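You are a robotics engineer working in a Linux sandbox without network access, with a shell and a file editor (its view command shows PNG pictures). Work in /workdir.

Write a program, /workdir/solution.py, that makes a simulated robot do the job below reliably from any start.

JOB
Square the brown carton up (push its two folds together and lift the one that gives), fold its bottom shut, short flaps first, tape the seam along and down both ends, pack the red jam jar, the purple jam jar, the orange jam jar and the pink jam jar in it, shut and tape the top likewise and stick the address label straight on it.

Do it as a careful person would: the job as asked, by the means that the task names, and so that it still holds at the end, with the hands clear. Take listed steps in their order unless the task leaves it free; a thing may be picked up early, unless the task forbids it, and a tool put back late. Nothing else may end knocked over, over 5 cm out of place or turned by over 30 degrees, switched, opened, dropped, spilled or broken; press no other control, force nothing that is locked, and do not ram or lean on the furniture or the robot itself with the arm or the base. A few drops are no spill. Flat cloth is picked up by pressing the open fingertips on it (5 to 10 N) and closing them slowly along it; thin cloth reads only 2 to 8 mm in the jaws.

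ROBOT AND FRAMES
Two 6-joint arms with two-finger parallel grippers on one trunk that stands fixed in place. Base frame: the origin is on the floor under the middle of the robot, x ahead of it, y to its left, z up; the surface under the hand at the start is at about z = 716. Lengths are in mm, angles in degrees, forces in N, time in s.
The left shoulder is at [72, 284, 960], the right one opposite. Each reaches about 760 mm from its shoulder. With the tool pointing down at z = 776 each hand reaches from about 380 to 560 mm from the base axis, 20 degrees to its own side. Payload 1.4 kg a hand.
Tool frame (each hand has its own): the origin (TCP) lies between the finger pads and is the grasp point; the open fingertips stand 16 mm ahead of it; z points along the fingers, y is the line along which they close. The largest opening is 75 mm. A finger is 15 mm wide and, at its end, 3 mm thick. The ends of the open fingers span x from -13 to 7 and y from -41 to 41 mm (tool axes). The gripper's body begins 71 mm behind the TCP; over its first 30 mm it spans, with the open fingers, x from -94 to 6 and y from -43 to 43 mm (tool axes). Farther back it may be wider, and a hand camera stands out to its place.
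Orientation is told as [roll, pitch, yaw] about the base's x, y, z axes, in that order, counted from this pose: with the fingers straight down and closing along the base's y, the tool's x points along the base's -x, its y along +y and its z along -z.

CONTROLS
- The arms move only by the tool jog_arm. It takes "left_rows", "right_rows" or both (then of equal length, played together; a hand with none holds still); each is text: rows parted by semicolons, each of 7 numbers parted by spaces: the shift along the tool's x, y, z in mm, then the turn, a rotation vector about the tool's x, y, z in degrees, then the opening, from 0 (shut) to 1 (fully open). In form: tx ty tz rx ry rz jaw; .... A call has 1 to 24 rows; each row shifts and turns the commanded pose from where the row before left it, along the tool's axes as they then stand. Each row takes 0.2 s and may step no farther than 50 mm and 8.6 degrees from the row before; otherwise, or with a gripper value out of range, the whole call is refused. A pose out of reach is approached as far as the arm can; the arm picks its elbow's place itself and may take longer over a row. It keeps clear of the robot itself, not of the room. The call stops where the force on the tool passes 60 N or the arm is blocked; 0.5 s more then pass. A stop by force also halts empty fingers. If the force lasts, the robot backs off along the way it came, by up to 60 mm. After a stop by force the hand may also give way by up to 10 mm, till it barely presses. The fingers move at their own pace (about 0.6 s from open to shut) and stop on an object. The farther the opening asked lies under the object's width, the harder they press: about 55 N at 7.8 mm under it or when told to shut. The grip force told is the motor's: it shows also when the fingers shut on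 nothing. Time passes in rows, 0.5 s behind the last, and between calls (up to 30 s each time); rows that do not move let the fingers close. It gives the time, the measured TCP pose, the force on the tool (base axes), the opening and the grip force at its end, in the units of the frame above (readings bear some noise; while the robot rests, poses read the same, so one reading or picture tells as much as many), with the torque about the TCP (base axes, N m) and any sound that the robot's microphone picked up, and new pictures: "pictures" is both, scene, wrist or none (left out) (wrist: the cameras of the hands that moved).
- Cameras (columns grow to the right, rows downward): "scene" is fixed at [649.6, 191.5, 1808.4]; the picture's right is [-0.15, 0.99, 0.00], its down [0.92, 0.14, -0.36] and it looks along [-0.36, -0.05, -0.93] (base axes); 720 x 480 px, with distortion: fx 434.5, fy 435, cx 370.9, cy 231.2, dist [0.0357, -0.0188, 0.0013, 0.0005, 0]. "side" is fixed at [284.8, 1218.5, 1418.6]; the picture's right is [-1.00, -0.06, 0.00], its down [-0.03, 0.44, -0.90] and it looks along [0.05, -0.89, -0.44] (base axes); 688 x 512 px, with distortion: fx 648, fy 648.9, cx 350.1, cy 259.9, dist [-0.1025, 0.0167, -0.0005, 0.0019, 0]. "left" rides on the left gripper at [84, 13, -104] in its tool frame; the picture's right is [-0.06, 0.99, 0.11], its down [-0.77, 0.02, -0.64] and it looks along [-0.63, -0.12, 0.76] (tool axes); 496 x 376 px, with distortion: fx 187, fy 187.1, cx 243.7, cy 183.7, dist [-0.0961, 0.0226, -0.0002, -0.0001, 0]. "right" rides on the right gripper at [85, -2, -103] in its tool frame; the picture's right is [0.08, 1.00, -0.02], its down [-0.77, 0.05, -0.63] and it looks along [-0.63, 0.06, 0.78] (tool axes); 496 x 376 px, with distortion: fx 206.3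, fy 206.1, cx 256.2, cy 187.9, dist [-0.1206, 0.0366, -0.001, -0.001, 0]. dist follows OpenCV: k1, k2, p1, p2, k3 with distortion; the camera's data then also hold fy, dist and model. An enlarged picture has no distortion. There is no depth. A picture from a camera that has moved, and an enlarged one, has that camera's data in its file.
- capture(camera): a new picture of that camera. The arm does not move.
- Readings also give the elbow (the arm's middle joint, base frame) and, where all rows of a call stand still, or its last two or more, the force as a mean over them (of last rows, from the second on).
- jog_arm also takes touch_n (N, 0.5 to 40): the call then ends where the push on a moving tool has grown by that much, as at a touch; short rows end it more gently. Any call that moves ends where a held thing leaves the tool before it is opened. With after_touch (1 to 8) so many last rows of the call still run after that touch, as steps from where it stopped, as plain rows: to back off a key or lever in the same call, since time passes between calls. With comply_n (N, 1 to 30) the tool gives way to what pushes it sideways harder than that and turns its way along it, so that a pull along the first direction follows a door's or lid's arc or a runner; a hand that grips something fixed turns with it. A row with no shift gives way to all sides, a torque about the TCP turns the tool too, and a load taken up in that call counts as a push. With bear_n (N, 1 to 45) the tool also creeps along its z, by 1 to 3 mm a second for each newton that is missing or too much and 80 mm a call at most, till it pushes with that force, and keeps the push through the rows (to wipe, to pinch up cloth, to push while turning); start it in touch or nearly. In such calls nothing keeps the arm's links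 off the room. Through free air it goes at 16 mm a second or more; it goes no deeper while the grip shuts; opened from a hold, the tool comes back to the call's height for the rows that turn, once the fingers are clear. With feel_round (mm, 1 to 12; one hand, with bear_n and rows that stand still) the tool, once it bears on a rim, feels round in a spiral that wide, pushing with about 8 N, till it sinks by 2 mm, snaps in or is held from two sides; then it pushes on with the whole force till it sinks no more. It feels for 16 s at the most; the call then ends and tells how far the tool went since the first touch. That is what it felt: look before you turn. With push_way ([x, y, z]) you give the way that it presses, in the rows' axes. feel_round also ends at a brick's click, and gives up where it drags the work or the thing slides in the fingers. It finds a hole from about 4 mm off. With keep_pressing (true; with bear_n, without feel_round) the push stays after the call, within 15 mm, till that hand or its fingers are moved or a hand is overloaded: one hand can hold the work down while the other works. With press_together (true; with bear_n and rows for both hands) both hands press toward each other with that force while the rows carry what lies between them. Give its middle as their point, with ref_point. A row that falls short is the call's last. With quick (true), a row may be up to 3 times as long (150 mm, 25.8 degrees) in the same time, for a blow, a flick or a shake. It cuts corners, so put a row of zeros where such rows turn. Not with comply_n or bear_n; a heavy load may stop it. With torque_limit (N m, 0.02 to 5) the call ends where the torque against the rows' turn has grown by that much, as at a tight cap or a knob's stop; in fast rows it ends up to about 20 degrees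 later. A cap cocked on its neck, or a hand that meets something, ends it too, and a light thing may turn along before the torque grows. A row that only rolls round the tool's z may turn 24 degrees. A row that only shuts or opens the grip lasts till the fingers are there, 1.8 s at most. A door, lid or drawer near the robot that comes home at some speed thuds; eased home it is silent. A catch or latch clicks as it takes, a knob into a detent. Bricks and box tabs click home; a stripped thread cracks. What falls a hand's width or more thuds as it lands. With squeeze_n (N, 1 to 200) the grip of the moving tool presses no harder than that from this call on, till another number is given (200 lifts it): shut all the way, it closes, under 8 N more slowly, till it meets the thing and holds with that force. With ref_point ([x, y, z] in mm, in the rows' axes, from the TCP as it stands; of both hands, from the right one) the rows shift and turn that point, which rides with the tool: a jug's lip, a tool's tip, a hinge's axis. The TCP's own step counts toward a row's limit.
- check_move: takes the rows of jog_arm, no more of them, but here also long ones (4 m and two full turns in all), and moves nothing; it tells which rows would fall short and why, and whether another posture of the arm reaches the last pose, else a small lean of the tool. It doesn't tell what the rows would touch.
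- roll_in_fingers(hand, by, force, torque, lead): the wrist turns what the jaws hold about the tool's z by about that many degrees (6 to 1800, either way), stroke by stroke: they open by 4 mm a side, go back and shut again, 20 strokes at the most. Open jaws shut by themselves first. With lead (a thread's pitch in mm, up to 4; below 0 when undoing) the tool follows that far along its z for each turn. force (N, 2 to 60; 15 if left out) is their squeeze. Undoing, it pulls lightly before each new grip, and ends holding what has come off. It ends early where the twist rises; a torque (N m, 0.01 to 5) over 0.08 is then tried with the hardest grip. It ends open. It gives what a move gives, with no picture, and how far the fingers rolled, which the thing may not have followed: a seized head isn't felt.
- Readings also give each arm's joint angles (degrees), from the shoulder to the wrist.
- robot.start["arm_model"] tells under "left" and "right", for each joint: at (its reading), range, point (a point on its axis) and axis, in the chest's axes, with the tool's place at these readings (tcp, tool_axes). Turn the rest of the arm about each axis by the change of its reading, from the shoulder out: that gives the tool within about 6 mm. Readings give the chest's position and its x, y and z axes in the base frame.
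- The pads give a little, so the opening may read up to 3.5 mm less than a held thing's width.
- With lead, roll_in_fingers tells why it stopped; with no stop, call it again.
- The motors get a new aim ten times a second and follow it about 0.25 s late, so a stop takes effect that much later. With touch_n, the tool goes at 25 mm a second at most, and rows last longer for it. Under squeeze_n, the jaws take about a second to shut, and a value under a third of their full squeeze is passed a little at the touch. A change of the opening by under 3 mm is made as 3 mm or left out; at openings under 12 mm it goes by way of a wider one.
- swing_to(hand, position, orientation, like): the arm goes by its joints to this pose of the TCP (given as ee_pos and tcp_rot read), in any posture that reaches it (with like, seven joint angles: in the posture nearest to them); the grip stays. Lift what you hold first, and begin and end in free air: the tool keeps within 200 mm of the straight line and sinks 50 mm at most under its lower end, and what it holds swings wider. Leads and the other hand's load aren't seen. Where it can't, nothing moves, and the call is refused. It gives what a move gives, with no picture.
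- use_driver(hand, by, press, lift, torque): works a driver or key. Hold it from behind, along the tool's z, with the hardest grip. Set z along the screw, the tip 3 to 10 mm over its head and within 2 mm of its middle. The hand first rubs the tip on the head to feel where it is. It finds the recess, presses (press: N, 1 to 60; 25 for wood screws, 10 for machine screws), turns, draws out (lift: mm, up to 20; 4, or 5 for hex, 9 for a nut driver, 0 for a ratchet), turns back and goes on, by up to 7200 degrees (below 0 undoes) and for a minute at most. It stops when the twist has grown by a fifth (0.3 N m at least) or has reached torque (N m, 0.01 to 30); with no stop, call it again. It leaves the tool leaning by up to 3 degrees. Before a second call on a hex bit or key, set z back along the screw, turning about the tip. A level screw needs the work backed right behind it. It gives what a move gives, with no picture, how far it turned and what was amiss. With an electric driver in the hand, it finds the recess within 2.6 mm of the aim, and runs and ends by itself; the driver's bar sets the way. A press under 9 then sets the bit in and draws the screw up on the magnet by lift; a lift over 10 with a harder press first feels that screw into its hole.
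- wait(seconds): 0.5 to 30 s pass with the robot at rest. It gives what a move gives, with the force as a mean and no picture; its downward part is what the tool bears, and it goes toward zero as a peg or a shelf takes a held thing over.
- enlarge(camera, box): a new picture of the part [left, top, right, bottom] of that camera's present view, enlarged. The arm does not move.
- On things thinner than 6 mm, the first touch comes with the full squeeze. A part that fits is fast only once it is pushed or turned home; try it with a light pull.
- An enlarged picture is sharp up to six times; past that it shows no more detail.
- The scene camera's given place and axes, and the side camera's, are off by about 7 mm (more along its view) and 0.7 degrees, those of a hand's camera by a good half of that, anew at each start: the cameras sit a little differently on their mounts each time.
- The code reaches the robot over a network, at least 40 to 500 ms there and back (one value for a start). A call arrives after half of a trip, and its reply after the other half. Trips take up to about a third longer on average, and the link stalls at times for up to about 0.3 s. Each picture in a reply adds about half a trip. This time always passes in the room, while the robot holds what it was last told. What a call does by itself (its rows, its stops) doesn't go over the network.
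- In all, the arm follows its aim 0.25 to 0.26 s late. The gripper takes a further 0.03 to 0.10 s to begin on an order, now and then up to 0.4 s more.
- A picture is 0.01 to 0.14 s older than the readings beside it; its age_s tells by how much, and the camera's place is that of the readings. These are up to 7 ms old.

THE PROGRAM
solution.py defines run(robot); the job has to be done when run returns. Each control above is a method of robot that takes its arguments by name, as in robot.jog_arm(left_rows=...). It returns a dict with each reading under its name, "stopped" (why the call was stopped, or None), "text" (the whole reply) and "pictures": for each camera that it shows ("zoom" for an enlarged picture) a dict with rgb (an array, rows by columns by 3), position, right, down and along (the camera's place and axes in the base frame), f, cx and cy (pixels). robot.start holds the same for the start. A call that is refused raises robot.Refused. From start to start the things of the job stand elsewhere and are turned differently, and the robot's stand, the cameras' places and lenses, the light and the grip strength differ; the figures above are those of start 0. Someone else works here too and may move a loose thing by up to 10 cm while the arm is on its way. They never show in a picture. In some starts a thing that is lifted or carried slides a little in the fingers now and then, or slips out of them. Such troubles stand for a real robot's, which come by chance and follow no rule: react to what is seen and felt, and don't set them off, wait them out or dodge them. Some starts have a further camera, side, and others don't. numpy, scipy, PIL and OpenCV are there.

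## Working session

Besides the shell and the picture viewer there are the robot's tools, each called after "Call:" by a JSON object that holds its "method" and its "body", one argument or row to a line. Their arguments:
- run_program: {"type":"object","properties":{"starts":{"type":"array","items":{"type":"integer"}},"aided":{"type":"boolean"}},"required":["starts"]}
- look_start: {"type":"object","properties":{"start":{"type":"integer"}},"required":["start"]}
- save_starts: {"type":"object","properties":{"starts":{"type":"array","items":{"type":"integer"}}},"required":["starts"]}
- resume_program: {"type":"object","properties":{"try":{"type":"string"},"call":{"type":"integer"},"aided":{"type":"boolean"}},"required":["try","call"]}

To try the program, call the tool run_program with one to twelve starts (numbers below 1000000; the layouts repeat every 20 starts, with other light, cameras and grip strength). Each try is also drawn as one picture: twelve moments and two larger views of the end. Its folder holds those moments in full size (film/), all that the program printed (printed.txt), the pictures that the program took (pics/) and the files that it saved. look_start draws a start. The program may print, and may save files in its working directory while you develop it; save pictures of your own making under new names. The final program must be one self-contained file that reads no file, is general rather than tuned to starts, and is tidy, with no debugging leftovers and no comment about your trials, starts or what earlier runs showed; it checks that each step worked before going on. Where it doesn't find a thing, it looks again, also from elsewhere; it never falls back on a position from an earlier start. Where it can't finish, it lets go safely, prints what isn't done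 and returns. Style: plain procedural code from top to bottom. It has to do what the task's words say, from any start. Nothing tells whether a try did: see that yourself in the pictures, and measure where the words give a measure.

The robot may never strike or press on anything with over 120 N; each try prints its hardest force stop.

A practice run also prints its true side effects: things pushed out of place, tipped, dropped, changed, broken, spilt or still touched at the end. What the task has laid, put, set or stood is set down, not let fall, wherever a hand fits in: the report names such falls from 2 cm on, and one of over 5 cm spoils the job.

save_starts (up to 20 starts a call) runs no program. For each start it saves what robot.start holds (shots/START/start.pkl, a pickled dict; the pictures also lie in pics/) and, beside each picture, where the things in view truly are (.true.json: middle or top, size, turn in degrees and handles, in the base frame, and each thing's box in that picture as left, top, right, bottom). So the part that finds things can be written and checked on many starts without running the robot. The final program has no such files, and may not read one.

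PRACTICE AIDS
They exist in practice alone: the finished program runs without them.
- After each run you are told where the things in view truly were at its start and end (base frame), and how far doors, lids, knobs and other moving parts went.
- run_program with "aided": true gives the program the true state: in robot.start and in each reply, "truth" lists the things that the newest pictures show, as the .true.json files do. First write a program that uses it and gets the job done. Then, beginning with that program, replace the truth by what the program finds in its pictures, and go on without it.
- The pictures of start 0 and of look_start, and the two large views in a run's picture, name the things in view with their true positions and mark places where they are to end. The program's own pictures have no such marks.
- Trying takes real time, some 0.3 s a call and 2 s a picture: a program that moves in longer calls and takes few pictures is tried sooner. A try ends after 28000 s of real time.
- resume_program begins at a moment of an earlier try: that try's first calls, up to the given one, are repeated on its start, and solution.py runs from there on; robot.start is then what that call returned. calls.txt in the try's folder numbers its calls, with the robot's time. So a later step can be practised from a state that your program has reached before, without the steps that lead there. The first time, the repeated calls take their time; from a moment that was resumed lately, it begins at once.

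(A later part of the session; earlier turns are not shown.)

```bash
cd /workdir && cat src/d_survey.py src/e_plan.py
```

```text
# ---------------------------------------------------------------- getting to know the arms

def survey_postures(robot, hand, points, steepness, distance, count):
    """Postures far apart from each other, on the hand's own side, from which its camera sees some points."""
    view, side = look(robot, hand), 1 if hand == "left" else -1
    q = np.random.default_rng(1).uniform((-60, -15, 40, -78, 25, -112), (60, 85, 165, 78, 155, 112), (30000, 6))
    spheres = balls(hand, q)
    q = q[(room(spheres, hand).min(axis=0) > 40) & ((side * spheres[..., 1] - spheres[..., 3]).min(axis=1) > 45)]
    p, R = forward(hand, view["arms"][hand][0])
    eye, A = R.T @ (view["eye"] - p), R.T @ view["axes"]
    sights = []
    for p, R, spheres in zip(*forward(hand, q), balls(hand, q)):
        trial = dict(view, eye=p + R @ eye, axes=R @ A, balls=spheres[:16])
        away = trial["eye"] - points.mean(axis=0)
        steep = unit(away)[2]
        sights.append(in_sight(trial, points).mean() - 3 * abs(steep - np.clip(steep, *steepness)) - max(0, norm(away) - distance) / 300)
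    q = q[np.array(sights) >= min(0.78, np.sort(sights)[-60])]
    scaled, chosen = q / vec(25, 25, 30, 40, 35, 70), [0]
    for _ in range(count):
        chosen.append(norm(scaled[:, None] - scaled[chosen]).min(axis=1).argmax())
    return sorted(q[chosen[1:]], key=lambda one: one[5])


def sighting(view):
    """The flat carton's pose in a camera's own axes, with the weights that its six numbers deserve, or None."""
    doubt = np.r_[30, 30, 30, 5, 5, 5, np.zeros(9)]
    numbers, cover, share = fit([develop(view)], brown, upper_face, S["carton"], doubt, (60, 30, 15, 8, 4, 4))
    log("sight", view["n"], view["camera"], fm((numbers - S["carton"])[:6], 1), fm(np.sqrt(np.diag(cover)), 1), "%.2f" % share)  #DEV
    if share < 0.6:
        return None
    A, arm = carton_axes(numbers), np.radians(numbers[PLACE] - view["eye"])
    spin, wobble = np.eye(6), np.eye(6)
    spin[3:, 3:], wobble[:3, 3:] = A[:, [2, 0, 1]], np.cross(arm, np.eye(3))
    cover = 2 * spin @ cover @ spin.T + wobble * vec(0.7, 0.7, 0.7, 0.15, 0.15, 0.15) ** 2 @ wobble.T * (view["camera"] in HANDS)
    return view, (numbers[PLACE] - view["eye"]) @ view["axes"], view["axes"].T @ A, np.linalg.inv(np.linalg.cholesky(cover))


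def calibrate(views):
    """Finds the arms' and the cameras' errors that make all pictures agree on the flat carton. Gives the pictures that do."""
    sightings = [found for found in map(sighting, views) if found]
    # For each arm: the joints' offsets, the base's shift and tilt, the camera's shift and turn. Then the scene camera's, and the hand cameras' scale.
    usual = np.r_[np.tile(np.r_[0, 0.25, 0.3, np.zeros(7), -0.7, np.zeros(6)], 2), np.zeros(6), 1.008]
    spread = np.r_[np.tile(np.repeat([0.5, 2.2, 20, 0.3, 3, 0.25], [3, 3, 3, 2, 3, 3]), 2), 4, 4, 10, 0.45, 0.45, 0.45, 0.01]

    def misses(x):
        parts = [(x[4:] - usual) / spread]
        S["carton"][:4], S["mount"]["scene"] = x[:4], x[38:44]
        for hand, arm in zip(HANDS, x[4:38].reshape(2, -1)):
            S["offsets"][hand], S["mount"][hand] = arm[:6], arm[11:]
            S["base"][hand] = BASE[hand] + arm[6:9], from_rotvec(vec(*arm[9:11], 0))
            ahead = BASE[hand] + vec(280, 0, -100)
            parts.append((forward(hand, joints(hand, *rectified(hand, ahead, DOWN_POSE)) + arm[:6])[0] - ahead - 3 * UP) / 4)
        for view, place, A, weights in sightings:
            eye, C = camera_pose(view)
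            parts.append(weights @ np.r_[eye + C @ place * x[44] ** (view["camera"] in HANDS) - x[:3], rotvec(C @ A @ about(2, -x[3]))])
        return np.concatenate(parts)

    solved = least_squares(misses, np.r_[S["carton"][:4], usual], loss="soft_l1", f_scale=2.0, ftol=1e-4, x_scale=np.r_[5, 5, 5, 1, spread])
    left_over = norm(misses(solved.x)[len(usual) + 6:].reshape(-1, 6))
    S["table"] = S["carton"][2] - CARD / 2
    log("calib", fm(S["carton"][:4], 1), fm(left_over), "scale %.3f" % solved.x[44], *[fm(a, 1) for a in solved.x[4:38].reshape(2, -1)])  #DEV
    return [view for (view, *_), miss in zip(sightings, left_over) if miss < 8]


def overview(robot, hands=HANDS):
    """A picture of the whole table, with the arms out of the way."""
    swing(robot, **{hand: aside(hand) for hand in hands})
    S["scene"] = look(robot, "scene")
    return S["scene"]


def watching(hand, point, aside=0.0):
    """A waypoint from which a hand's camera, held high and some degrees to the side, looks toward a place."""
    way = about(2, aside) @ unit((point - BASE[hand]) * (1, 1, 0))
    place = vec(*(BASE[hand] + 270 * way)[:2], S["table"] + 290)
    return tip(hand, place, lean(way, 22, about(2, -1.5 * aside) @ -way))


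def other_views(robot, hand):
    """Pictures from above and from a hand's camera, with that hand in one place after the other."""
    yield overview(robot, [hand])
    for y in (150, 450, 900):
        swing(robot, **{hand: watching(hand, vec(450, y if hand == "left" else -y, 0))})
        yield from (look(robot, camera) for camera in (hand, "scene"))


def close_views(robot, hand, points, steepness, count):
    for q in survey_postures(robot, hand, points, steepness, 260, count):
        swing(robot, **{hand: (*forward(hand, q), 0.0)})
        yield look(robot, hand)


def search(robot, name, finder, hand, view=None):
    """What a finder gives from the picture at hand, or else from other views."""
    for view in itertools.chain([view or look(robot, "scene")], other_views(robot, hand)):
        found = finder(robot, view)
        if found is not None:
            return found
    raise Trouble("the %s was not found" % name)


def get_to_know_arms(robot):
    """Looks at the flat carton from many postures, which shows the arms' and cameras' errors and the table's height."""
    S["things"] = {"low things": [(vec(500, 0, 700), np.eye(3), vec(500, 900, 130))], "placard": [(vec(900, 0, 700), np.eye(3), vec(320, 900, 320))],
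                   "bench": [(vec(300, -900, 700), np.eye(3), vec(600, 440, 200))]}
    grip(robot, 0.0, 0.0)
    for _ in range(3):
        S["carton"] = search(robot, "carton", lambda _, view: find_flat_carton(view), "left", overview(robot))
        middle = S["carton"][PLACE] + 75 * carton_axes(S["carton"])[:, 0]
        views = [look(robot, "scene", middle, 260)]
        angles = np.arange(0, 360, 15)
        rim = np.column_stack([np.clip(250 * cos(angles), -180, 180), np.clip(180 * sin(angles), -130, 130), 0 * angles])
        for pair in zip(*[survey_postures(robot, hand, middle + rim @ carton_axes(S["carton"]).T, (0.55, 1), 480, 12) for hand in HANDS]):
            swing(robot, *[(*forward(hand, q), 0.0) for hand, q in zip(HANDS, pair)])
            S["reading"] = robot.wait(seconds=0.5)
            views += [look(robot, hand) for hand in HANDS]
        calibrate(views)
        good = calibrate(views)
        tints = {camera: [view["tint"] for view in good if view["camera"] == camera] for camera in S["mount"]}
        if tints["scene"] and min(len(tints[hand]) for hand in HANDS) >= 8:
            S["tint"] = {camera: np.median(seen, axis=0) for camera, seen in tints.items()}
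            return
    raise Trouble("the pictures of the carton do not agree")


def floor_under(point):
    return TRAY_FLOOR * (box_gap(vec(*point[:2], S["table"] + 8, 0)[None], *tray_boxes(S["tray"])[0]) < 0)


def find_jars(robot, view, count, clearness=0.48):
    """The lids of up to so many jars that stand about the tray or else beside the carton; their size tells their height."""
    def lowered(lid):
        scale = (view["eye"][2] - S["table"] - floor_under(lid) - JAR_SHAPE * np.mean(lids, axis=0)[3]) / (view["eye"][2] - lid[2])
        return vec(*view["eye"], 0) * (1 - scale) + lid * scale

    lids = []
    for around in (lying(S["tray"], 40)[0], carton_frame()[0]):
        if len(lids) < count:
            seen = find_lids(look(robot, "scene", around, 210) if view["camera"] == "scene" else view, around, 210, 72, clearness=clearness)
            more = [lid for lid in seen if box_gap(lid[None], *carton_frame(), HALF_BULK) > -35 and all(norm(lid - known) > 40 for known in lids)]
            lids = (lids + more)[:count]
    return list(map(lowered, lids))


def jar_boxes(lids):
    return [(lid[:3] - UP * 37, about(2, yaw), vec(27, 12, 37)) for lid in lids for yaw in (0, 45, 90, 135)]


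def see_jars(robot, view, count):
    def all_of_them(robot, view):
        lids = find_jars(robot, view, count)
        return lids if len(lids) == count else None

    S["tray"] = search(robot, "tray", find_tray, "right", view)
    lids = search(robot, "set of jars", all_of_them, "right", view)
    S["things"].update(tray=tray_boxes(S["tray"]), jars=jar_boxes(lids))
    return lids


def take_stock(robot):
    """Finds all things on the table."""
    view = overview(robot)
    S["on table"] = find_table(view)
    S["gun"] = search(robot, "tape gun", find_gun, "left", view)
    S["label"] = search(robot, "label", find_label, "left", view)
    see_jars(robot, view, 4)
    S["things"] = {"gun": gun_boxes(S["gun"]), "feeder": feeder_boxes(S["label"]), "tray": S["things"]["tray"], "jars": S["things"]["jars"]}
    known = covered(view, joined(carton_slabs(S["carton"]), *[slab(*box) for boxes in S["things"].values() for box in boxes]), 10)
    S["things"].update(placard=find_placard(view, known), cloth=find_cloth(view), bench=find_bench())


# ---------------------------------------------------------------- holds, and places that leave room for them

def hold(hand, point, R, jaw=0.0, push=0 * UP, at=FINGERTIP):
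    """What a hand is to do, told in the axes of the thing that it works on."""
    return hand, point, R, jaw, push, at


def shifted(holds, by, back=0.0):
    """Holds moved aside and drawn back along the fingers, without their push."""
    return [hold(hand, point + by - back * R[:, 2], R, jaw, at=at) for hand, point, R, jaw, _, at in holds]


def with_jaw(holds, jaw):
    return [(*one[:3], jaw, *one[4:]) for one in holds]


def opposed(left, right, squeeze):
    """Two holds that also squeeze along the level line between them."""
    line = unit((right[1] - left[1]) * (1, 1, 0)) * squeeze
    return [(*one[:4], one[4] + side * line, one[5]) for one, side in ((left, 1), (right, -1))]


ROOM = (0 * X, np.eye(3))


def moved(frame, holds):
    """Holds on a thing, told in the axes in which its frame is."""
    origin, A = frame
    return [(hand, origin + A @ point, A @ R, jaw, A @ push, at) for hand, point, R, jaw, push, at in holds]


def waypoints(frame, holds):
    ways = {}
    for one in moved(frame, holds):
        ways.setdefault(one[0], []).append(tip(*one))
    return ways


def reach(robot, frame, holds, **options):
    """Swings the hands to a hold each."""
    swing(robot, **{hand: way[0] for hand, way in waypoints(frame, holds).items()}, **options)


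def work(robot, frame, *stages, step=12.0, **options):
    """Moves the hands through their holds, stage by stage."""
    move(robot, **waypoints(frame, sum(stages, [])), step=step, **options)


def lag_of(frame, one):
    """How far a hand has yet to go to a hold."""
    return one[1] - (fingertip(one[0], one[5]) - frame[0]) @ frame[1]


def home_in(robot, frame, holds, touch=0 * X, step=8.0, **options):
    """Moves a hand through holds and on, till it has made up its lag behind the last one.
    Gives the frame, moved to where the hand met the thing in the direction of a touch."""
    hand, point, R, jaw, push, at = holds[-1]
    work(robot, frame, holds, step=step, **options)
    lead = 0 * X
    for _ in range(4):
        lag = lag_of(frame, holds[-1])
        met = touch * (lag @ touch)
        log("   lag", fm(lag))  #DEV
        if norm(lag) > 45:
            break
        if norm(lag - met) < 6:
            return frame[0] - frame[1] @ met, frame[1]
        lead = lead + 0.8 * (lag - met)
        work(robot, frame, [hold(hand, point + lead, R, jaw, push, at)], step=step)
    if norm(lag - met) > 15:
        raise Trouble("the hand is held back")
    return frame[0] - frame[1] @ met, frame[1]


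def approach(robot, frame, holds, locate):
    """Brings the hands near a thing and looks again from there, till it has stayed where it was. Gives its frame."""
    for _ in range(4):
        reach(robot, frame, holds)
        before, frame = frame, locate(robot)
        if norm(frame[0] - before[0]) < 10 and norm(rotvec(before[1].T @ frame[1])) < 6:
            reach(robot, frame, holds)
            return frame
    raise Trouble("the thing does not stay in its place")


def take_up(frame, holds, spheres, weight=0.0, middle=FINGERTIP):
    """Notes what a hand has taken with a hold: its balls and middle in the tool's axes, and where it can be put back."""
    hand = holds[0][0]
    S["load"][hand], S["taken"][hand] = (spheres, weight * UP, middle), moved(frame, holds)


def let_loose(hand):
    S["load"][hand] = EMPTY
    S["taken"].pop(hand, None)


def sweep(first, last, step=8):
    return np.linspace(first, last, 2 + int(abs(last - first) / step))


def grid(*ranges):
    return np.stack(np.meshgrid(*ranges, indexing="ij"), axis=-1).reshape(-1, len(ranges)).astype(float)


def placed(places, local):
    """Balls given in a thing's own axes, for each x, y and yaw of it on the table."""
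    return carried(places * (1, 1, 0) + UP * S["table"], about(2, places[..., 2]), local)


def best_place(places, bulk, stages, but=(), cost=0.0, leeway=15):
    """The place of a thing that leaves most room round its bulk and for the hands at the stages of a step, and that room.
    Degrees to a joint's limit count like millimetres. Hands that may lean have some leeway at the beam."""
    A, spheres = about(2, places[:, 2]), placed(places, bulk)

    def postures(hand, point, R, jaw, push, at):
        q = joints(hand, places * (1, 1, 0) + UP * S["table"] + A @ (point - R @ at), A @ R)
        return hand, q, q + give(hand, q, push * UP, at), jaw

    stages = [[postures(*one) for one in stage] for stage in stages]
    least = np.vstack([room(spheres, None, but)[1:], (on_map(S["on table"], spheres) + 6 * bulk[:, 2]).min(axis=1),
                       *[slack(q).min(axis=1) + 20 for stage in stages for _, _, q, _ in stage]]).min(axis=0).clip(None, 30)
    checked = np.zeros(len(places), bool)
    while not checked[best := (least - cost).argmax()]:
        some = np.argsort(np.where(checked, np.inf, cost - least))[:60]
        checked[some] = True
        for stage in stages:
            arms, asked = [balls(hand, q[some], jaw) for hand, q, _, jaw in stage], [(hand, q[some], jaw) for hand, _, q, jaw in stage]
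            gaps = [room(arm, None, but)[2:] for arm in arms] + [box_gap(balls(*one), *beam(one[0])) + leeway for one in asked]
            gaps += [balls_gap(*arms) + 14, arms_gap(asked)] if len(arms) == 2 else []
            least[some] = np.vstack([least[some], *gaps]).min(axis=0)
    return places[best], least[best]


def ease(holds, but=("carton",)):
    """The least room that holds, told in the room's axes, leave the hands."""
    arms = [(hand, joints(hand, point - R @ at, R), jaw) for hand, point, R, jaw, _, at in holds]
    return min(min(slack(q).min() + 20, room(balls(hand, q, jaw), hand, but)[1:].min() + 10) for hand, q, jaw in arms)


def easiest(options, stages_of, enough=25, but=("carton",)):
    """The first option whose stages leave the hands enough room, or else most."""
    return max(options, key=lambda option: min(ease(sum(stages_of(option), []), but), enough))
```

```bash
cd /workdir && cat src/c_vision.py
```

```text
# ---------------------------------------------------------------- pictures

def look(robot, camera, around=None, reach=250.0):
    """A picture with all that is needed to measure in it; the scene camera can enlarge the part around a point."""
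    if around is None:
        picture = robot.capture(camera=camera)["pictures"][camera]
    else:
        whole = S["scene"]
        pixels = project(whole, around + reach * np.vstack([np.eye(3), -np.eye(3)]) @ whole["axes"].T)
        box = np.clip([pixels.min(axis=0), pixels.max(axis=0)], 0, whole["rgb"].shape[1::-1])
        picture = robot.enlarge(camera=camera, box=[int(edge) for edge in box.ravel()])["pictures"]["zoom"]
    view = {"camera": camera, "rgb": picture["rgb"], "middle": vec(picture["cx"], picture["cy"]),
            "focal": vec(picture["f"], picture.get("fy", picture["f"])), "dist": vec(*picture.get("dist", np.zeros(5))),
            "told": (vec(*picture["position"]), np.column_stack([picture[key] for key in ("right", "down", "along")])),
            "arms": {hand: (motor_angles(hand), opening(hand) / 75) for hand in HANDS}}
    keep_view(view)  #DEV
    return develop(view)


def camera_pose(view):
    """Where a camera truly was, by what is known of the joints' and the mounts' errors."""
    camera, (eye, A) = view["camera"], view["told"]
    eye, A = eye + A @ S["mount"][camera][:3], A @ from_rotvec(S["mount"][camera][3:])
    if camera in HANDS:
        q = view["arms"][camera][0]
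        (told, true), (T, R) = forward(camera, np.array([q, q + misread(camera, q)]))
        eye, A = rectified(camera, eye, A)
        eye, A = true + R @ T.T @ (eye - told), R @ T.T @ A
    return eye, A


def develop(view):
    """Adds the camera's true pose, the arms, and the colours as they differ from the table's."""
    view["eye"], view["axes"] = camera_pose(view)
    spheres = np.vstack([balls(hand, q + misread(hand, q), jaw) for hand, (q, jaw) in view["arms"].items()])
    view["balls"] = spheres[norm(spheres[:, :3] - view["eye"]) > spheres[:, 3] + 30]
    light = np.log(cv2.GaussianBlur(view["rgb"].astype(np.float32), (0, 0), 0.8) + 4)
    hues = np.dstack([light[..., 0] - light[..., 1], light[..., 1] - light[..., 2], light.mean(axis=2)])
    view["tint"] = S["tint"].get(view["camera"], vec(-0.07, 0.2, 4.6))
    seen = sample(hues, project(view, table_grid(np.arange(280, 620, 8), np.arange(-400, 500, 8))))
    seen = seen[np.abs(seen - view["tint"]) @ vec(1, 0.3, 0.1) < (0.1 if view["camera"] in S["tint"] else 0.3)]
    if len(seen) > 300:
        cool = seen[:, 0] - seen[:, 1] / 3
        view["tint"] = np.median(seen[np.abs(cool - np.percentile(cool, 25)) < 0.04], axis=0)
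    view["hues"] = hues - view["tint"]
    return view


def table_grid(xs, ys, height=0.0):
    return np.stack(np.meshgrid(xs, ys, [S["table"] + height], indexing="ij"), axis=-1)[:, :, 0]


def project(view, points):
    """The pixels of points; not a number for those behind the camera or far to its side."""
    d = (points - view["eye"]) @ view["axes"]
    depth = np.where(d[..., 2] > 0.38 * norm(d), d[..., 2], np.nan)
    x, y, (k1, k2, p1, p2, k3) = d[..., 0] / depth, d[..., 1] / depth, view["dist"]
    r = x * x + y * y
    g = 1 + r * (k1 + r * (k2 + r * k3))
    bent = np.stack([x * g + 2 * p1 * x * y + p2 * (r + 2 * x * x), y * g + p1 * (r + 2 * y * y) + 2 * p2 * x * y], axis=-1)
    return view["middle"] + view["focal"] * bent


def sample(image, pixels):
    """An image's values at a grid of pixels; not a number outside it."""
    pixels = np.nan_to_num(pixels, nan=-9).astype(np.float32)
    return cv2.remap(image.astype(np.float32, copy=False), pixels[..., 0], pixels[..., 1], cv2.INTER_LINEAR, borderValue=(np.nan,) * 3)


def hidden(view, points, spare=3.0):
    """Which points an arm hides."""
    rays, middles = points - view["eye"], view["balls"][:, :3] - view["eye"]
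    along = unit(rays) @ middles.T
    nearest = np.clip(along, 0, norm(rays)[..., None])
    return (norm(middles) ** 2 - 2 * along * nearest + nearest ** 2 < (view["balls"][:, 3] + spare) ** 2).any(axis=-1)


def in_sight(view, points):
    pixels = project(view, points)
    return ((pixels > 4) & (pixels < vec(*view["rgb"].shape[1::-1]) - 5)).all(axis=-1) & ~hidden(view, points)


# Each colour test is above zero for its colour.

def brown(hues):
    return np.minimum(hues[..., 0] / 0.35, (hues[..., 0] + hues[..., 1]) / 0.58) - 0.5


def card(hues):
    return np.minimum(brown(hues), 0.65 - hues[..., 1])


def green(hues):
    return np.minimum(0.085 - np.abs(hues[..., 0] - hues[..., 1] / 3), 0.3 - np.abs(hues[..., 1])) * 6


def red(hues):
    return np.minimum(hues[..., 0] - 0.55, hues[..., 0] - hues[..., 1] - 0.48)


def orange(hues):
    return np.minimum(hues[..., 0] + hues[..., 1] - 0.7, 0.42 - np.abs(hues[..., 0] - hues[..., 1]))


def yellow(hues):
    return hues[..., 1] - 0.6


def gold(hues):
    return np.minimum(hues[..., 1] - hues[..., 0] - 0.2, 0.55 - hues[..., 0])


def white(hues):
    return np.minimum(hues[..., 2] - 0.22, 0.3 - np.abs(hues[..., 0] + hues[..., 1]))


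def steel(hues):
    return np.maximum(white(hues), -np.max([green(hues), red(hues), orange(hues)], axis=0))


# ---------------------------------------------------------------- finding things

CELL = 4.0
MAP_X, MAP_Y = np.arange(60, 900, CELL), np.arange(-720, 760, CELL)


def evidence(view, colour, points):
    """For a grid of points: 1 where the picture shows the colour, -1 for others, 0 where it doesn't show them."""
    return np.nan_to_num(np.clip(8 * colour(sample(view["hues"], project(view, points))), -1, 1)) * ~hidden(view, points)


def from_above(view, colour, height=0.0):
    """A map of a colour on the table, as if all in view lay at one height."""
    return evidence(view, colour, table_grid(MAP_X, MAP_Y, height)).astype(np.float32)


def stamp(shape, yaw, reach):
    """A shape, given as a function of its own x and y, drawn on the map's cells."""
    x, y = np.mgrid[-reach:reach + 1:CELL, -reach:reach + 1:CELL]
    return shape(x * cos(yaw) + y * sin(yaw), y * cos(yaw) - x * sin(yaw)).astype(np.float32)


def oblong(x, y, length, width):
    return 1.0 * ((np.abs(x) < length / 2) & (np.abs(y) < width / 2))


def best_match(seen, shape, yaws, reach):
    """How well a shape of signed weights fits a map at best (1 is perfect), and its x, y and yaw there."""
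    found = []
    for yaw in yaws:
        weights = stamp(shape, yaw, reach)
        _, score, _, (j, i) = cv2.minMaxLoc(cv2.filter2D(seen, -1, weights / np.abs(weights).sum(), borderType=cv2.BORDER_CONSTANT))
        found.append((score, MAP_X[i], MAP_Y[j], yaw))
    score, *place = max(found)
    return score, vec(*place)


def pierced(view, points, slabs):
    """Which rays from the camera through the points meet a slab."""
    middles, A, halves = slabs
    start = np.einsum("sj,sjk->sk", view["eye"] - middles, A)
    way = np.einsum("nj,sjk->nsk", points - view["eye"], A) + 1e-9
    one, two = (-halves - start) / way, (halves - start) / way
    return (np.maximum(np.minimum(one, two).max(axis=2), 0) < np.maximum(one, two).min(axis=2)).any(axis=1)


def covered(view, slabs, spare=4.0, height=0.0):
    """A map of where slabs hide the table, or a level above it."""
    points = table_grid(MAP_X, MAP_Y, height)
    return pierced(view, points.reshape(-1, 3), (*slabs[:2], slabs[2] + spare)).reshape(points.shape[:2])


def on_slabs(slabs, which, local):
    return slabs[0][which] + np.einsum("njk,nk->nj", slabs[1][which], local)


def outline_marks(view, colour, slabs, reach):
    """Points on the slabs' outline, each with the nearest edge of the image across it: slab, place on it, normal, pixel."""
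    rim = [(k, *(side * np.eye(3)[1 - run]), *np.eye(3)[run], t)
           for k, half in enumerate(slabs[2]) for run in (0, 1) for side in (1, -1)
           for t in np.linspace(-half[run], half[run], 3 + int(half[run] / 4.5))[1:-1]]
    rim = np.array(rim)
    which, out, run = rim[:, 0].astype(int), rim[:, 1:4], rim[:, 4:7]
    local = out * slabs[2][which] + run * rim[:, 7:]
    across = unit(np.cross(np.einsum("nj,njk->nk", on_slabs(slabs, which, local) - view["eye"], slabs[1][which]), run))
    across *= np.sign((across * out).sum(axis=1))[:, None]
    local[:, 2] = np.sign(across[:, 2]) * slabs[2][which, 2]
    points, beside = on_slabs(slabs, which, local), on_slabs(slabs, which, local + across / 4)
    keep = in_sight(view, points) & ~pierced(view, beside, slabs) & ~pierced(view, on_slabs(slabs, which, local + 5 * across), slabs)
    which, local, run, points, beside = which[keep], local[keep], run[keep], points[keep], beside[keep]
    if not keep.any():
        return which, local, np.zeros((0, 2)), np.zeros((0, 2))
    pixels = project(view, points)
    normal = unit(project(view, on_slabs(slabs, which, local + run)) - pixels)[:, ::-1] * (1, -1)
    normal *= 4 * ((project(view, beside) - pixels) * normal).sum(axis=1)[:, None]
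    steps = np.linspace(-reach, reach, 41)
    values = colour(sample(view["hues"], pixels[:, None] + steps[:, None] * normal[:, None]))
    before, after = values[:, :-1], values[:, 1:]
    edges = np.where((before > 0) & (after <= 0), steps[:-1] + before / (before - after + 1e-9) * reach / 20, np.inf)
    edge = edges[np.arange(len(edges)), np.abs(edges).argmin(axis=1)]
    pixels += np.where(np.isfinite(edge), edge, np.nan)[:, None] * normal
    steps = np.linspace(-4, 4, 17)
    for _ in range(2):
        hues = sample(view["hues"], pixels[:, None] + steps[:, None] * unit(normal)[:, None])
        fall = np.maximum(-np.diff(np.clip(colour(hues) + 0.5, 0, 1.3) * np.exp(hues[..., 2])), 1e-4) ** 3
        pixels += (fall @ (steps[1:] - 0.25) / fall.sum(axis=1))[:, None] * unit(normal)
    return which, local, normal, pixels


def misfit(view, slabs, marks):
    """How many millimetres each mark lies outside its edge."""
    which, local, normal, pixels = marks
    return ((project(view, on_slabs(slabs, which, local)) - pixels) * normal).sum(axis=1) / (normal ** 2).sum(axis=1)


def fit(views, colour, model, guess, doubt, reaches):
    """Fits the numbers of a model of slabs to the outline of a colour. Gives them, their covariance and the share of the outline found."""
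    numbers, free = guess.astype(float), np.flatnonzero(doubt)
    for reach in reaches:
        marks = [outline_marks(view, colour, model(numbers), reach) for view in views]

        def misses(trial):
            slabs = model(trial)
            return np.concatenate([misfit(view, slabs, found) for view, found in zip(views, marks)])

        miss = misses(numbers)
        slopes = np.column_stack([misses(numbers + 0.1 * np.eye(len(guess))[k]) - miss for k in free]) / 0.1
        seen = np.isfinite(slopes).all(axis=1)
        miss, slopes, change = miss[seen], slopes[seen], np.zeros(len(free))
        for width in (reach, reach / 2, reach / 3, reach / 4, reach / 4):
            weighted = slopes.T / (1 + ((miss + slopes @ change) / width) ** 2) ** 2 / (2 + reach)
            cover = np.linalg.inv(weighted @ slopes + np.diag(1 / doubt[free] ** 2))
            change = -cover @ (weighted @ miss + (numbers - guess)[free] / doubt[free] ** 2)
        numbers[free] += change
    draw_fit(views, model(numbers), marks)  #DEV
    return numbers, cover, (np.abs(miss + slopes @ change) < 2.5).sum() / max(len(seen), 12)


# ---------------------------------------------------------------- the carton

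# The carton's numbers: the middle of its front wall, its turn (yaw, tip, roll), the angle between its walls,
# and the angles of the bottom flaps and the top flaps on the front, right, back and left wall.
PLACE, YAW, TIP, ROLL, SKEW, BOTTOM, TOP = slice(0, 3), 3, 4, 5, 6, slice(7, 11), slice(11, 15)
CARD = 3.5
HALF_LONG, HALF_SHORT, HALF_HIGH, FLAP = 101.75, 76.75, 48.2, 76.2


def carton_axes(numbers):
    return about(2, numbers[YAW]) @ about(0, numbers[TIP]) @ about(1, numbers[ROLL])


def carton_slabs(numbers):
    """The four walls and eight flaps as middles, axes and half sizes."""
    skew = numbers[SKEW]
    rise, long, short = vec(cos(skew), 0, sin(skew)), 100 + sin(skew) * CARD / 2, 75 + sin(skew) * CARD / 2
    layer = UP * CARD * max(cos(skew), 0) ** 2
    middles = np.array([0 * X, long * X + short * rise, 2 * short * rise + layer, short * rise - long * X + layer])
    A = about(1, -vec(0, skew, 180, 180 + skew))
    widths, hinges = vec(100, 75, 100, 75), HALF_HIGH - vec(0, 3.8, 0, 3.8)
    slabs = [(middles, A, np.column_stack([widths, hinges, np.full(4, CARD / 2)]))]
    for end, angles in ((-1, numbers[BOTTOM]), (1, numbers[TOP])):
        F = A @ about(0, end * angles)
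        slabs.append((middles + end * (hinges[:, None] * Y + FLAP / 2 * F[..., 1]), F,
                      np.column_stack([widths - 3, np.full(4, FLAP / 2), np.full(4, CARD / 2)])))
    middles, A, halves = map(np.concatenate, zip(*slabs))
    return numbers[PLACE] + middles @ carton_axes(numbers).T, carton_axes(numbers) @ A, halves


def upper_face(numbers):
    """The upper face of the flat carton, as slabs without thickness."""
    middles, A, halves = (part[[2, 3, 6, 7, 10, 11]] for part in carton_slabs(numbers))
    return middles + UP * CARD / 2, A, halves * (1, 1, 0.01)


def find_flat_carton(view):
    """The numbers of the flat carton in a picture of the whole table, or None."""
    score, (x, y, yaw) = best_match(from_above(view, card), lambda x, y: 3 * oblong(x, y, 350, 249) - 2 * oblong(x, y, 382, 281),
                                    np.arange(-150, -30, 3), 240)
    if score < 0.5:
        return None
    guess = np.r_[x - 75 * cos(yaw), y - 75 * sin(yaw), S["table"] + CARD / 2, yaw, 0, 0, 2, np.zeros(8)]
    return fit([view], brown, upper_face, guess, np.r_[20, 20, 0, 5, np.zeros(11)], (16, 10))[0]


# ---------------------------------------------------------------- the other things

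# In the tape gun's own axes: x from the handle to the nose, z up as it lies, counted from the middle of the tape's width.
GUN_HEIGHT, HUB, HANDLE, ROLLER = 25.0, vec(37, 11, 0), vec(-91, -17, 0), vec(142, -48, 0)
GUN_BALLS = np.array([(x, -17, 0, 17) for x in range(-145, -20, 24)] + [(37 + 27 * cos(k), 11 + 27 * sin(k), 2, 30) for k in range(0, 360, 45)]
                     + [(-25, -20, -8, 20), (70, -42, -8, 20), (105, -25, 0, 24), (128, -52, 0, 25), (138, -42, 0, 22)], float)
# For each angle by which the gun can rest rolled about its handle: how steeply its nose then rises, and its height.
GUN_RESTS = {0: (0, GUN_HEIGHT), 90: (7, 47), -90: (20, 48), 180: (0, 27)}
FEEDER_HEIGHT, TRAY_FLOOR = 75.0, 5.5
JAR_SHAPE = 2.84       # a jar's height over its lid's radius


def joined(*parts):
    return tuple(map(np.concatenate, zip(*parts)))


def slab(middle, A, half):
    return middle[None], A[None], vec(*half)[None]


def disc(middle, radius, A=np.eye(3)):
    return np.tile(middle, (8, 1)), A @ about(2, np.arange(0, 180, 22.5)), np.tile(vec(radius, radius / 5, 0.1), (8, 1))


def lying(place, height):
    """The middle and axes of a thing at x, y and yaw on the table."""
    return vec(*place[:2], S["table"] + height), about(2, place[2])


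def gun_red(middle, A):
    return joined(slab(middle + A @ HANDLE, A, (66, 11.5, 10)), disc(middle + A @ (HUB + 25 * UP), 36.5, A))


def gun_frame(place, rolled=0):
    rise, height = GUN_RESTS[rolled]
    return place * (1, 1, 0) + UP * (S["table"] + height), about(2, place[..., 2]) @ about(1, -rise) @ about(0, rolled)


def gun_boxes(place, rolled=0):
    middle, A = gun_frame(place, rolled)
    return [(middle + A @ at, A, half) for at, half in ((HANDLE, vec(68, 14, 16)), (HUB, vec(52, 52, 33)), (vec(115, -40, 0), vec(40, 32, 28)))]


def find_gun(robot, view):
    def shape(x, y):
        off = np.hypot(x - HUB[0], y - HUB[1])
        return 1.5 * (off < 36) - 0.5 * (off < 52) + 2 * oblong(x + 91, y + 17, 130, 24) - 0.5 * oblong(x + 91, y + 17, 150, 56)

    score, place = best_match(from_above(view, red, 38), shape, np.arange(-180, 180, 5), 172)
    if score > 0.55:
        near = look(robot, "scene", lying(place, 30)[0], 190) if view["camera"] == "scene" else view
        place, cover, share = fit([near], red, lambda x: gun_red(*gun_frame(x)), place, vec(10, 10, 5), (10, 5, 3))
        log("gun", fm(place, 1), "%.2f %.2f %.2f" % (score, share, cover[2, 2]))  #DEV
        return place if share > 0.6 and cover[2, 2] < 1 else None


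def gun_likeness(views, middles, A):
    """For each of many frames of the gun, how well the pictures agree with the colours of its handle, hub, roll, roller and plate."""
    sides, rim = about(0, np.arange(0, 360, 45)) @ UP, about(2, np.arange(0, 360, 22.5)) @ X
    parts = [(red, [(HANDLE + x * X + out * (0, 10, 15), out) for x in range(-55, 41, 19) for out in sides]),
             (red, [(HUB + 25 * UP + 30 * out, UP) for out in rim] + [(HUB - 25 * UP + 29 * out, -UP) for out in rim[2:7]]),
             (orange, [(HUB + z * UP + 50 * out, out) for z in (-18, 0, 18) for out in rim] + [(HUB - 25 * UP + 45 * out, -UP) for out in rim[1:8]]),
             (orange, [(ROLLER + z * UP + 10 * out, out) for z in (-15, 0, 15) for out in rim[::2]]),
             (steel, [(point, -UP) for point in grid(range(-25, 60, 20), (-22, 0, 18), [-28])])]
    total = 0.0
    for view, (colour, marks) in itertools.product(views, parts):
        offsets, normals = np.einsum("njk,mik->inmj", A, marks)
        points = middles[:, None] + offsets
        facing = (unit(view["eye"] - points) * normals).sum(axis=2)
        total += (evidence(view, colour, points).clip(-0.5, 1) * np.clip(3 * facing - 0.5, 0, 1)).sum(axis=1)
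    return total


def find_label(robot, view, height=FEEDER_HEIGHT, around=None):
    """The label's place at a height; once it has been seen, it is sought only around where it should be."""
    seen, around = from_above(view, white, height), S.get("label") if around is None else around
    if around is not None:
        seen[norm(table_grid(MAP_X, MAP_Y)[..., :2] - around[:2]) > 185] = -1
    score, place = best_match(seen, lambda x, y: 1.7 * oblong(x, y, 114, 76) - 0.7 * oblong(x, y, 146, 112), np.arange(-85, 95, 5), 96)
    if score > 0.55:
        near = look(robot, "scene", lying(place, height)[0], 120) if view["camera"] == "scene" else view
        place, _, share = fit([near], white, lambda x: slab(*lying(x, height), (57, 38, 0.1)), place, vec(10, 10, 5), (8, 4, 3))
        log("label", fm(place, 1), "%.2f %.2f" % (score, share))  #DEV
        return place if share > 0.72 else None


def feeder_boxes(place):
    middle, A = lying(place, FEEDER_HEIGHT)
    return [(middle + A @ vec(26, 0, -38), A, vec(60, 61, 38)), (middle, A, vec(57, 38, 1))]


def tray_boxes(place):
    return [(*lying(place, 8), vec(place[3], place[3], 16) / 2)]


def find_tray(_, view):
    seen = -from_above(view, green, 10) * (S["on table"] > 0)
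    seen[covered(view, carton_slabs(S["carton"])) | (MAP_Y > 100)] = -1
    found = []
    for size in range(172, 220, 8):
        score, place = best_match(seen, lambda x, y: 4 * oblong(x, y, size, size) - 3 * oblong(x, y, size + 28, size + 28), np.arange(-45, 45, 3), 168)
        found.append((score, *place, size - 8))
    log("tray", fm(max(found), 2))  #DEV
    return vec(*max(found)[1:]) if max(found)[0] > 0.5 else None


def find_lids(view, around, reach, height, radii=np.arange(21, 28, 0.5), clearness=0.48):
    """The round edges of a lid's size near a place, as x, y, z and radius, the clearest first."""
    steps, (x, y), found = np.arange(-reach, reach + 1.0), np.mgrid[-30:31, -30:31], []
    points = table_grid(around[0] + steps, around[1] + steps, height)
    light = cv2.GaussianBlur(np.log(sample(view["rgb"], project(view, points)) + 10), (0, 0), 0.6)
    edges = np.nan_to_num(((np.gradient(light, axis=0) + 1j * np.gradient(light, axis=1)) ** 2).sum(axis=2))
    edges /= np.abs(edges) + 0.01
    for radius in radii:
        ring = np.exp(-(np.hypot(x, y) - radius) ** 2 + 2j * np.arctan2(y, x))
        score = (cv2.filter2D(edges.real, -1, ring.real) + cv2.filter2D(edges.imag, -1, ring.imag)) / np.abs(ring).sum()
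        peaks = (score > clearness) & (score == cv2.dilate(score, np.ones((9, 9))))
        found += [(value, *point, radius) for value, point in zip(score[peaks], points[peaks])]
    lids = []
    for value, *lid in sorted(found, reverse=True):
        if all(norm(known[:2] - lid[:2]) > 40 for known in lids):
            tell_lid(view, value, lid)  #DEV
            lids.append(vec(*lid))
    return lids


def largest_patch(mask):
    """The corners, in x and y, of the hull round a map's largest patch."""
    patch = max(cv2.findContours(mask.astype(np.uint8), cv2.RETR_EXTERNAL, cv2.CHAIN_APPROX_SIMPLE)[0], key=cv2.contourArea, default=None)
    if patch is None or cv2.contourArea(patch) * CELL ** 2 < 12000:
        return np.zeros((0, 2))
    return cv2.approxPolyDP(cv2.convexHull(patch), 2, True)[:, 0, ::-1] * CELL + (MAP_X[0], MAP_Y[0])


def find_placard(view, known):
    """A box that holds the placard, leaning back from the line of its foot."""
    pale = from_above(view, lambda hues: np.minimum(hues[..., 0] - hues[..., 1] / 3 - 0.05, -yellow(hues))) > 0
    pale &= ~known & (S["on table"] > 8) & (MAP_X > 500)[:, None]
    corners = largest_patch(cv2.morphologyEx(cv2.medianBlur(pale.astype(np.uint8), 7), cv2.MORPH_OPEN, np.ones((7, 7))))
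    sides = [(one, two) for one, two in zip(corners, np.roll(corners, 1, axis=0)) if abs(one[1] - two[1]) > 180]
    if not sides:
        return [(vec(800, 0, S["table"]), np.eye(3), vec(200, 600, 280))]
    one, two = sorted(min(sides, key=lambda side: side[0][0] + side[1][0]), key=lambda corner: corner[1])
    A = about(2, atan(*(two - one)[::-1]) - 90) @ about(1, 15)
    return [(vec(*(one + two) / 2, S["table"]) + A @ vec(60, 0, 150), A, vec(60, norm(two - one) / 2 + 15, 150))]


def find_cloth(view):
    corners = largest_patch((from_above(view, yellow) > 0) & (S["on table"] > 0) & (MAP_X > 500)[:, None])
    if len(corners) < 3:
        return []
    middle, size, yaw = cv2.minAreaRect(corners.astype(np.float32))
    return [(*lying((*middle, yaw), 8), vec(*size, 16) / 2)]


def find_bench():
    """A box for the higher furniture that begins at the table's right end."""
    top = table_grid(MAP_X, MAP_Y)[S["on table"] > 0]
    right, left = (top[np.abs(top[:, 1] - y) < CELL, 0].min() for y in (-250, 350))
    A = about(2, atan(right - left, 600))
    return [(A @ vec(400, (top @ A)[:, 1].min() - 295, S["table"]), A, vec(700, 300, 175))]


def distance_inside(mask):
    inner, outer = (cv2.distanceTransform(part.astype(np.uint8), cv2.DIST_L2, 5) for part in (mask, ~mask))
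    return (inner - outer) * CELL


def on_map(chart, points):
    i, j = (np.clip(np.rint((points[..., k] - axis[0]) / CELL).astype(int), 0, len(axis) - 1) for k, axis in enumerate((MAP_X, MAP_Y)))
    return chart[i, j]


def find_table(view):
    """A map of how far each place lies inside the table's edge."""
    bare = cv2.medianBlur(from_above(view, green), 3) > 0
    count, labels, sizes, _ = cv2.connectedComponentsWithStats(cv2.morphologyEx(bare.astype(np.uint8), cv2.MORPH_OPEN, np.ones((3, 3))))
    middle = np.unique(labels[(MAP_X > 300) & (MAP_X < 650)][:, np.abs(MAP_Y) < 380])
    bare = np.isin(labels, [k for k in middle if k and sizes[k, cv2.CC_STAT_AREA] > 300])
    hull = cv2.fillConvexPoly(np.zeros(bare.shape, np.uint8), cv2.convexHull(np.argwhere(bare)[:, ::-1].astype(np.int32)), 1)
    return distance_inside(hull > 0)
```

```bash
cd /workdir && cat dev/ed.py dev/gun1.py dev/ver dev/gl; cat dev/whole.txt
```

```text
import glob
def F(k): return glob.glob('/workdir/src/%s_*.py'%k)[0] if len(k)==1 else '/workdir/'+k
def rep(k,a,b,n=1):
    s=open(F(k)).read(); assert s.count(a)>=1 and (n==0 or s.count(a)==n),(k,a,s.count(a)); open(F(k),'w').write(s.replace(a,b))
def fn(k,name,text):
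    "replace (or delete) a top-level function"
    import re
    s=open(F(k)).read(); m=re.search(r'^def %s\(.*?(?=^\S|\Z)'%name,s,re.S|re.M); assert m,name
    tail=s[m.end():]; body=text.strip('\n')
    open(F(k),'w').write((s[:m.start()]+(body+'\n\n\n' if body else '')+tail).rstrip('\n')+'\n')


def tell_gun(robot, tag):
    DEV["truth"] = look(robot, "scene", lying(find_gun(robot, overview(robot)) if 0 else vec(450, 430, 0), 0)[0], 200)["truth"] if overview(robot) else 0
    t = truth("red tape gun")
    log(tag, *((fm(vec(*t["centre"]) - UP * S["table"]), "h", fm(vec(*t["handles"][0]) - UP * S["table"]), "y%d t%d" % (t["yaw"], t["tilt"]), fm(t["size"]), fm(vec(*t["foot_top_z"]) - S["table"])) if t else ("?",)))


def run(robot):
    robot = begin(robot)
    wake(robot)
    look_round(robot)
    rng = np.random.default_rng(int(abs(S["carton"][0]) * 100))
    ready_gun(robot)
    tell_gun(robot, "PARKED")
    for turns in (0, 0):
        try:
            for by in ((-90, -90), (90,), (-90,))[turns]:
                roll_gun(robot, *search(robot, "tape gun", find_fallen_gun, "left", overview(robot)), by)
                tell_gun(robot, "UPSET %d" % by)
        except (Trouble, robot.Refused) as t:
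            log("TROUBLE", t, where(t)); let_go(robot)
        for _ in range(2):
            try:
                S["failures"] = 1; ready_gun(robot)
                break
            except (Trouble, robot.Refused) as t:
                log("TROUBLE", t, where(t)); let_go(robot)
        tell_gun(robot, "RIGHTED")
#!/bin/bash
# usage: ver RUN starts... : bottom taped (scene, right), top taped (scene, right), end (scene)
r=$1; shift; a=()
for s in "$@"; do
 f=runs/${r}_start$s/log.txt
 n1=$(grep "===== 5 " $f | sed 's/\].*//;s/\[//'); n2=$(grep "===== 12 " $f | sed 's/\].*//;s/\[//'); n3=$(grep " see " $f | tail -1 | sed 's/\].*//;s/\[//')
 a+=("$r/$s:$((n1-2)),$n1,$((n2-2)),$n2,$n3")
done
python3 dev/vz.py 10 196 140 "${a[@]}"
#!/bin/bash
r=$1; shift
for s in "$@"; do echo "== $s"; sed -n '/PARKED/,$p' /workdir/runs/${r}_start$s/log.txt | grep -v -E "renew|lag|handle |\] gun |~lean" | sed 's/-0\([,) ]\)/0\1/g; s/ \[.*\]$//; s/fallen gun/F/; s/(30.,12.,5.) //; s/@ //; s/ gun / /' | cut -c1-130; done
S["failures"]=0
overview=lambda r: swing(r,aside("left"),aside("right"))
check_label=lambda r:None
find_label=lambda *a:None
is_shut=lambda r: watch_carton(r) or True
tape_ran=lambda: True
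_tf=globals().setdefault("_tf0",tape_far_half); tape_far_half=lambda r,f: _tf(r,f) or True
tell_fold=peek; lag_of=lambda f,o: 0*X
def fold(robot,frame,anchor,folder,k,goal,force): work(robot,frame,*[[anchor,folder(a,2)] for a in sweep(flap(k),goal)]); note_flap(k,goal)
get_to_know_arms=take_stock=lambda r:None
def square(robot):
    slide_flat(robot); open_folds(robot); set_creases(robot); S["carton"][SKEW]=90; note_carton(S["carton"])
def gg(place,t):
    o=[]
    for up in (0,40,75):
        h,pt,R,j,_,at=moved(lying(place,GUN_HEIGHT+up),gun_grasp(t,1.0))[0]; o+=[min(box_gap(balls(h,joints(h,pt,R),1),*b) for b in S["things"]["carton"])]
    return "g%.0f"%min(o)
for st in (look_round,ready_gun,square,stand_up,shut_and_tape,turn_over,shut_and_tape,return_gun,lay_label,press_label):
    LOG.append('|'+st.__name__[:3])
    if st is ready_gun: LOG.append(gg(S["gun"],False))
    if st is return_gun: LOG.append(gg(S["gun's home"],False))
    st(robot)
    if st is stand_up: note_carton(resting(lying(S["spot"], ON_FLAPS)[0], (S["spot"][2], 90, 0), 90, 0, S["carton"][TOP]))
    if st is turn_over: S["things"].pop("jars")
LOG[:]=[re.sub(r'\d+ / \d+ |!! |\[0\]|\[\d+\](?=pi)','',l) for l in LOG if not re.search(r"HANDS.* -(8|9|10|11|12)$|lean . ([89]|1[0-7])$|lag|renew|label g|off|feeler|flat \(",l)]
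```

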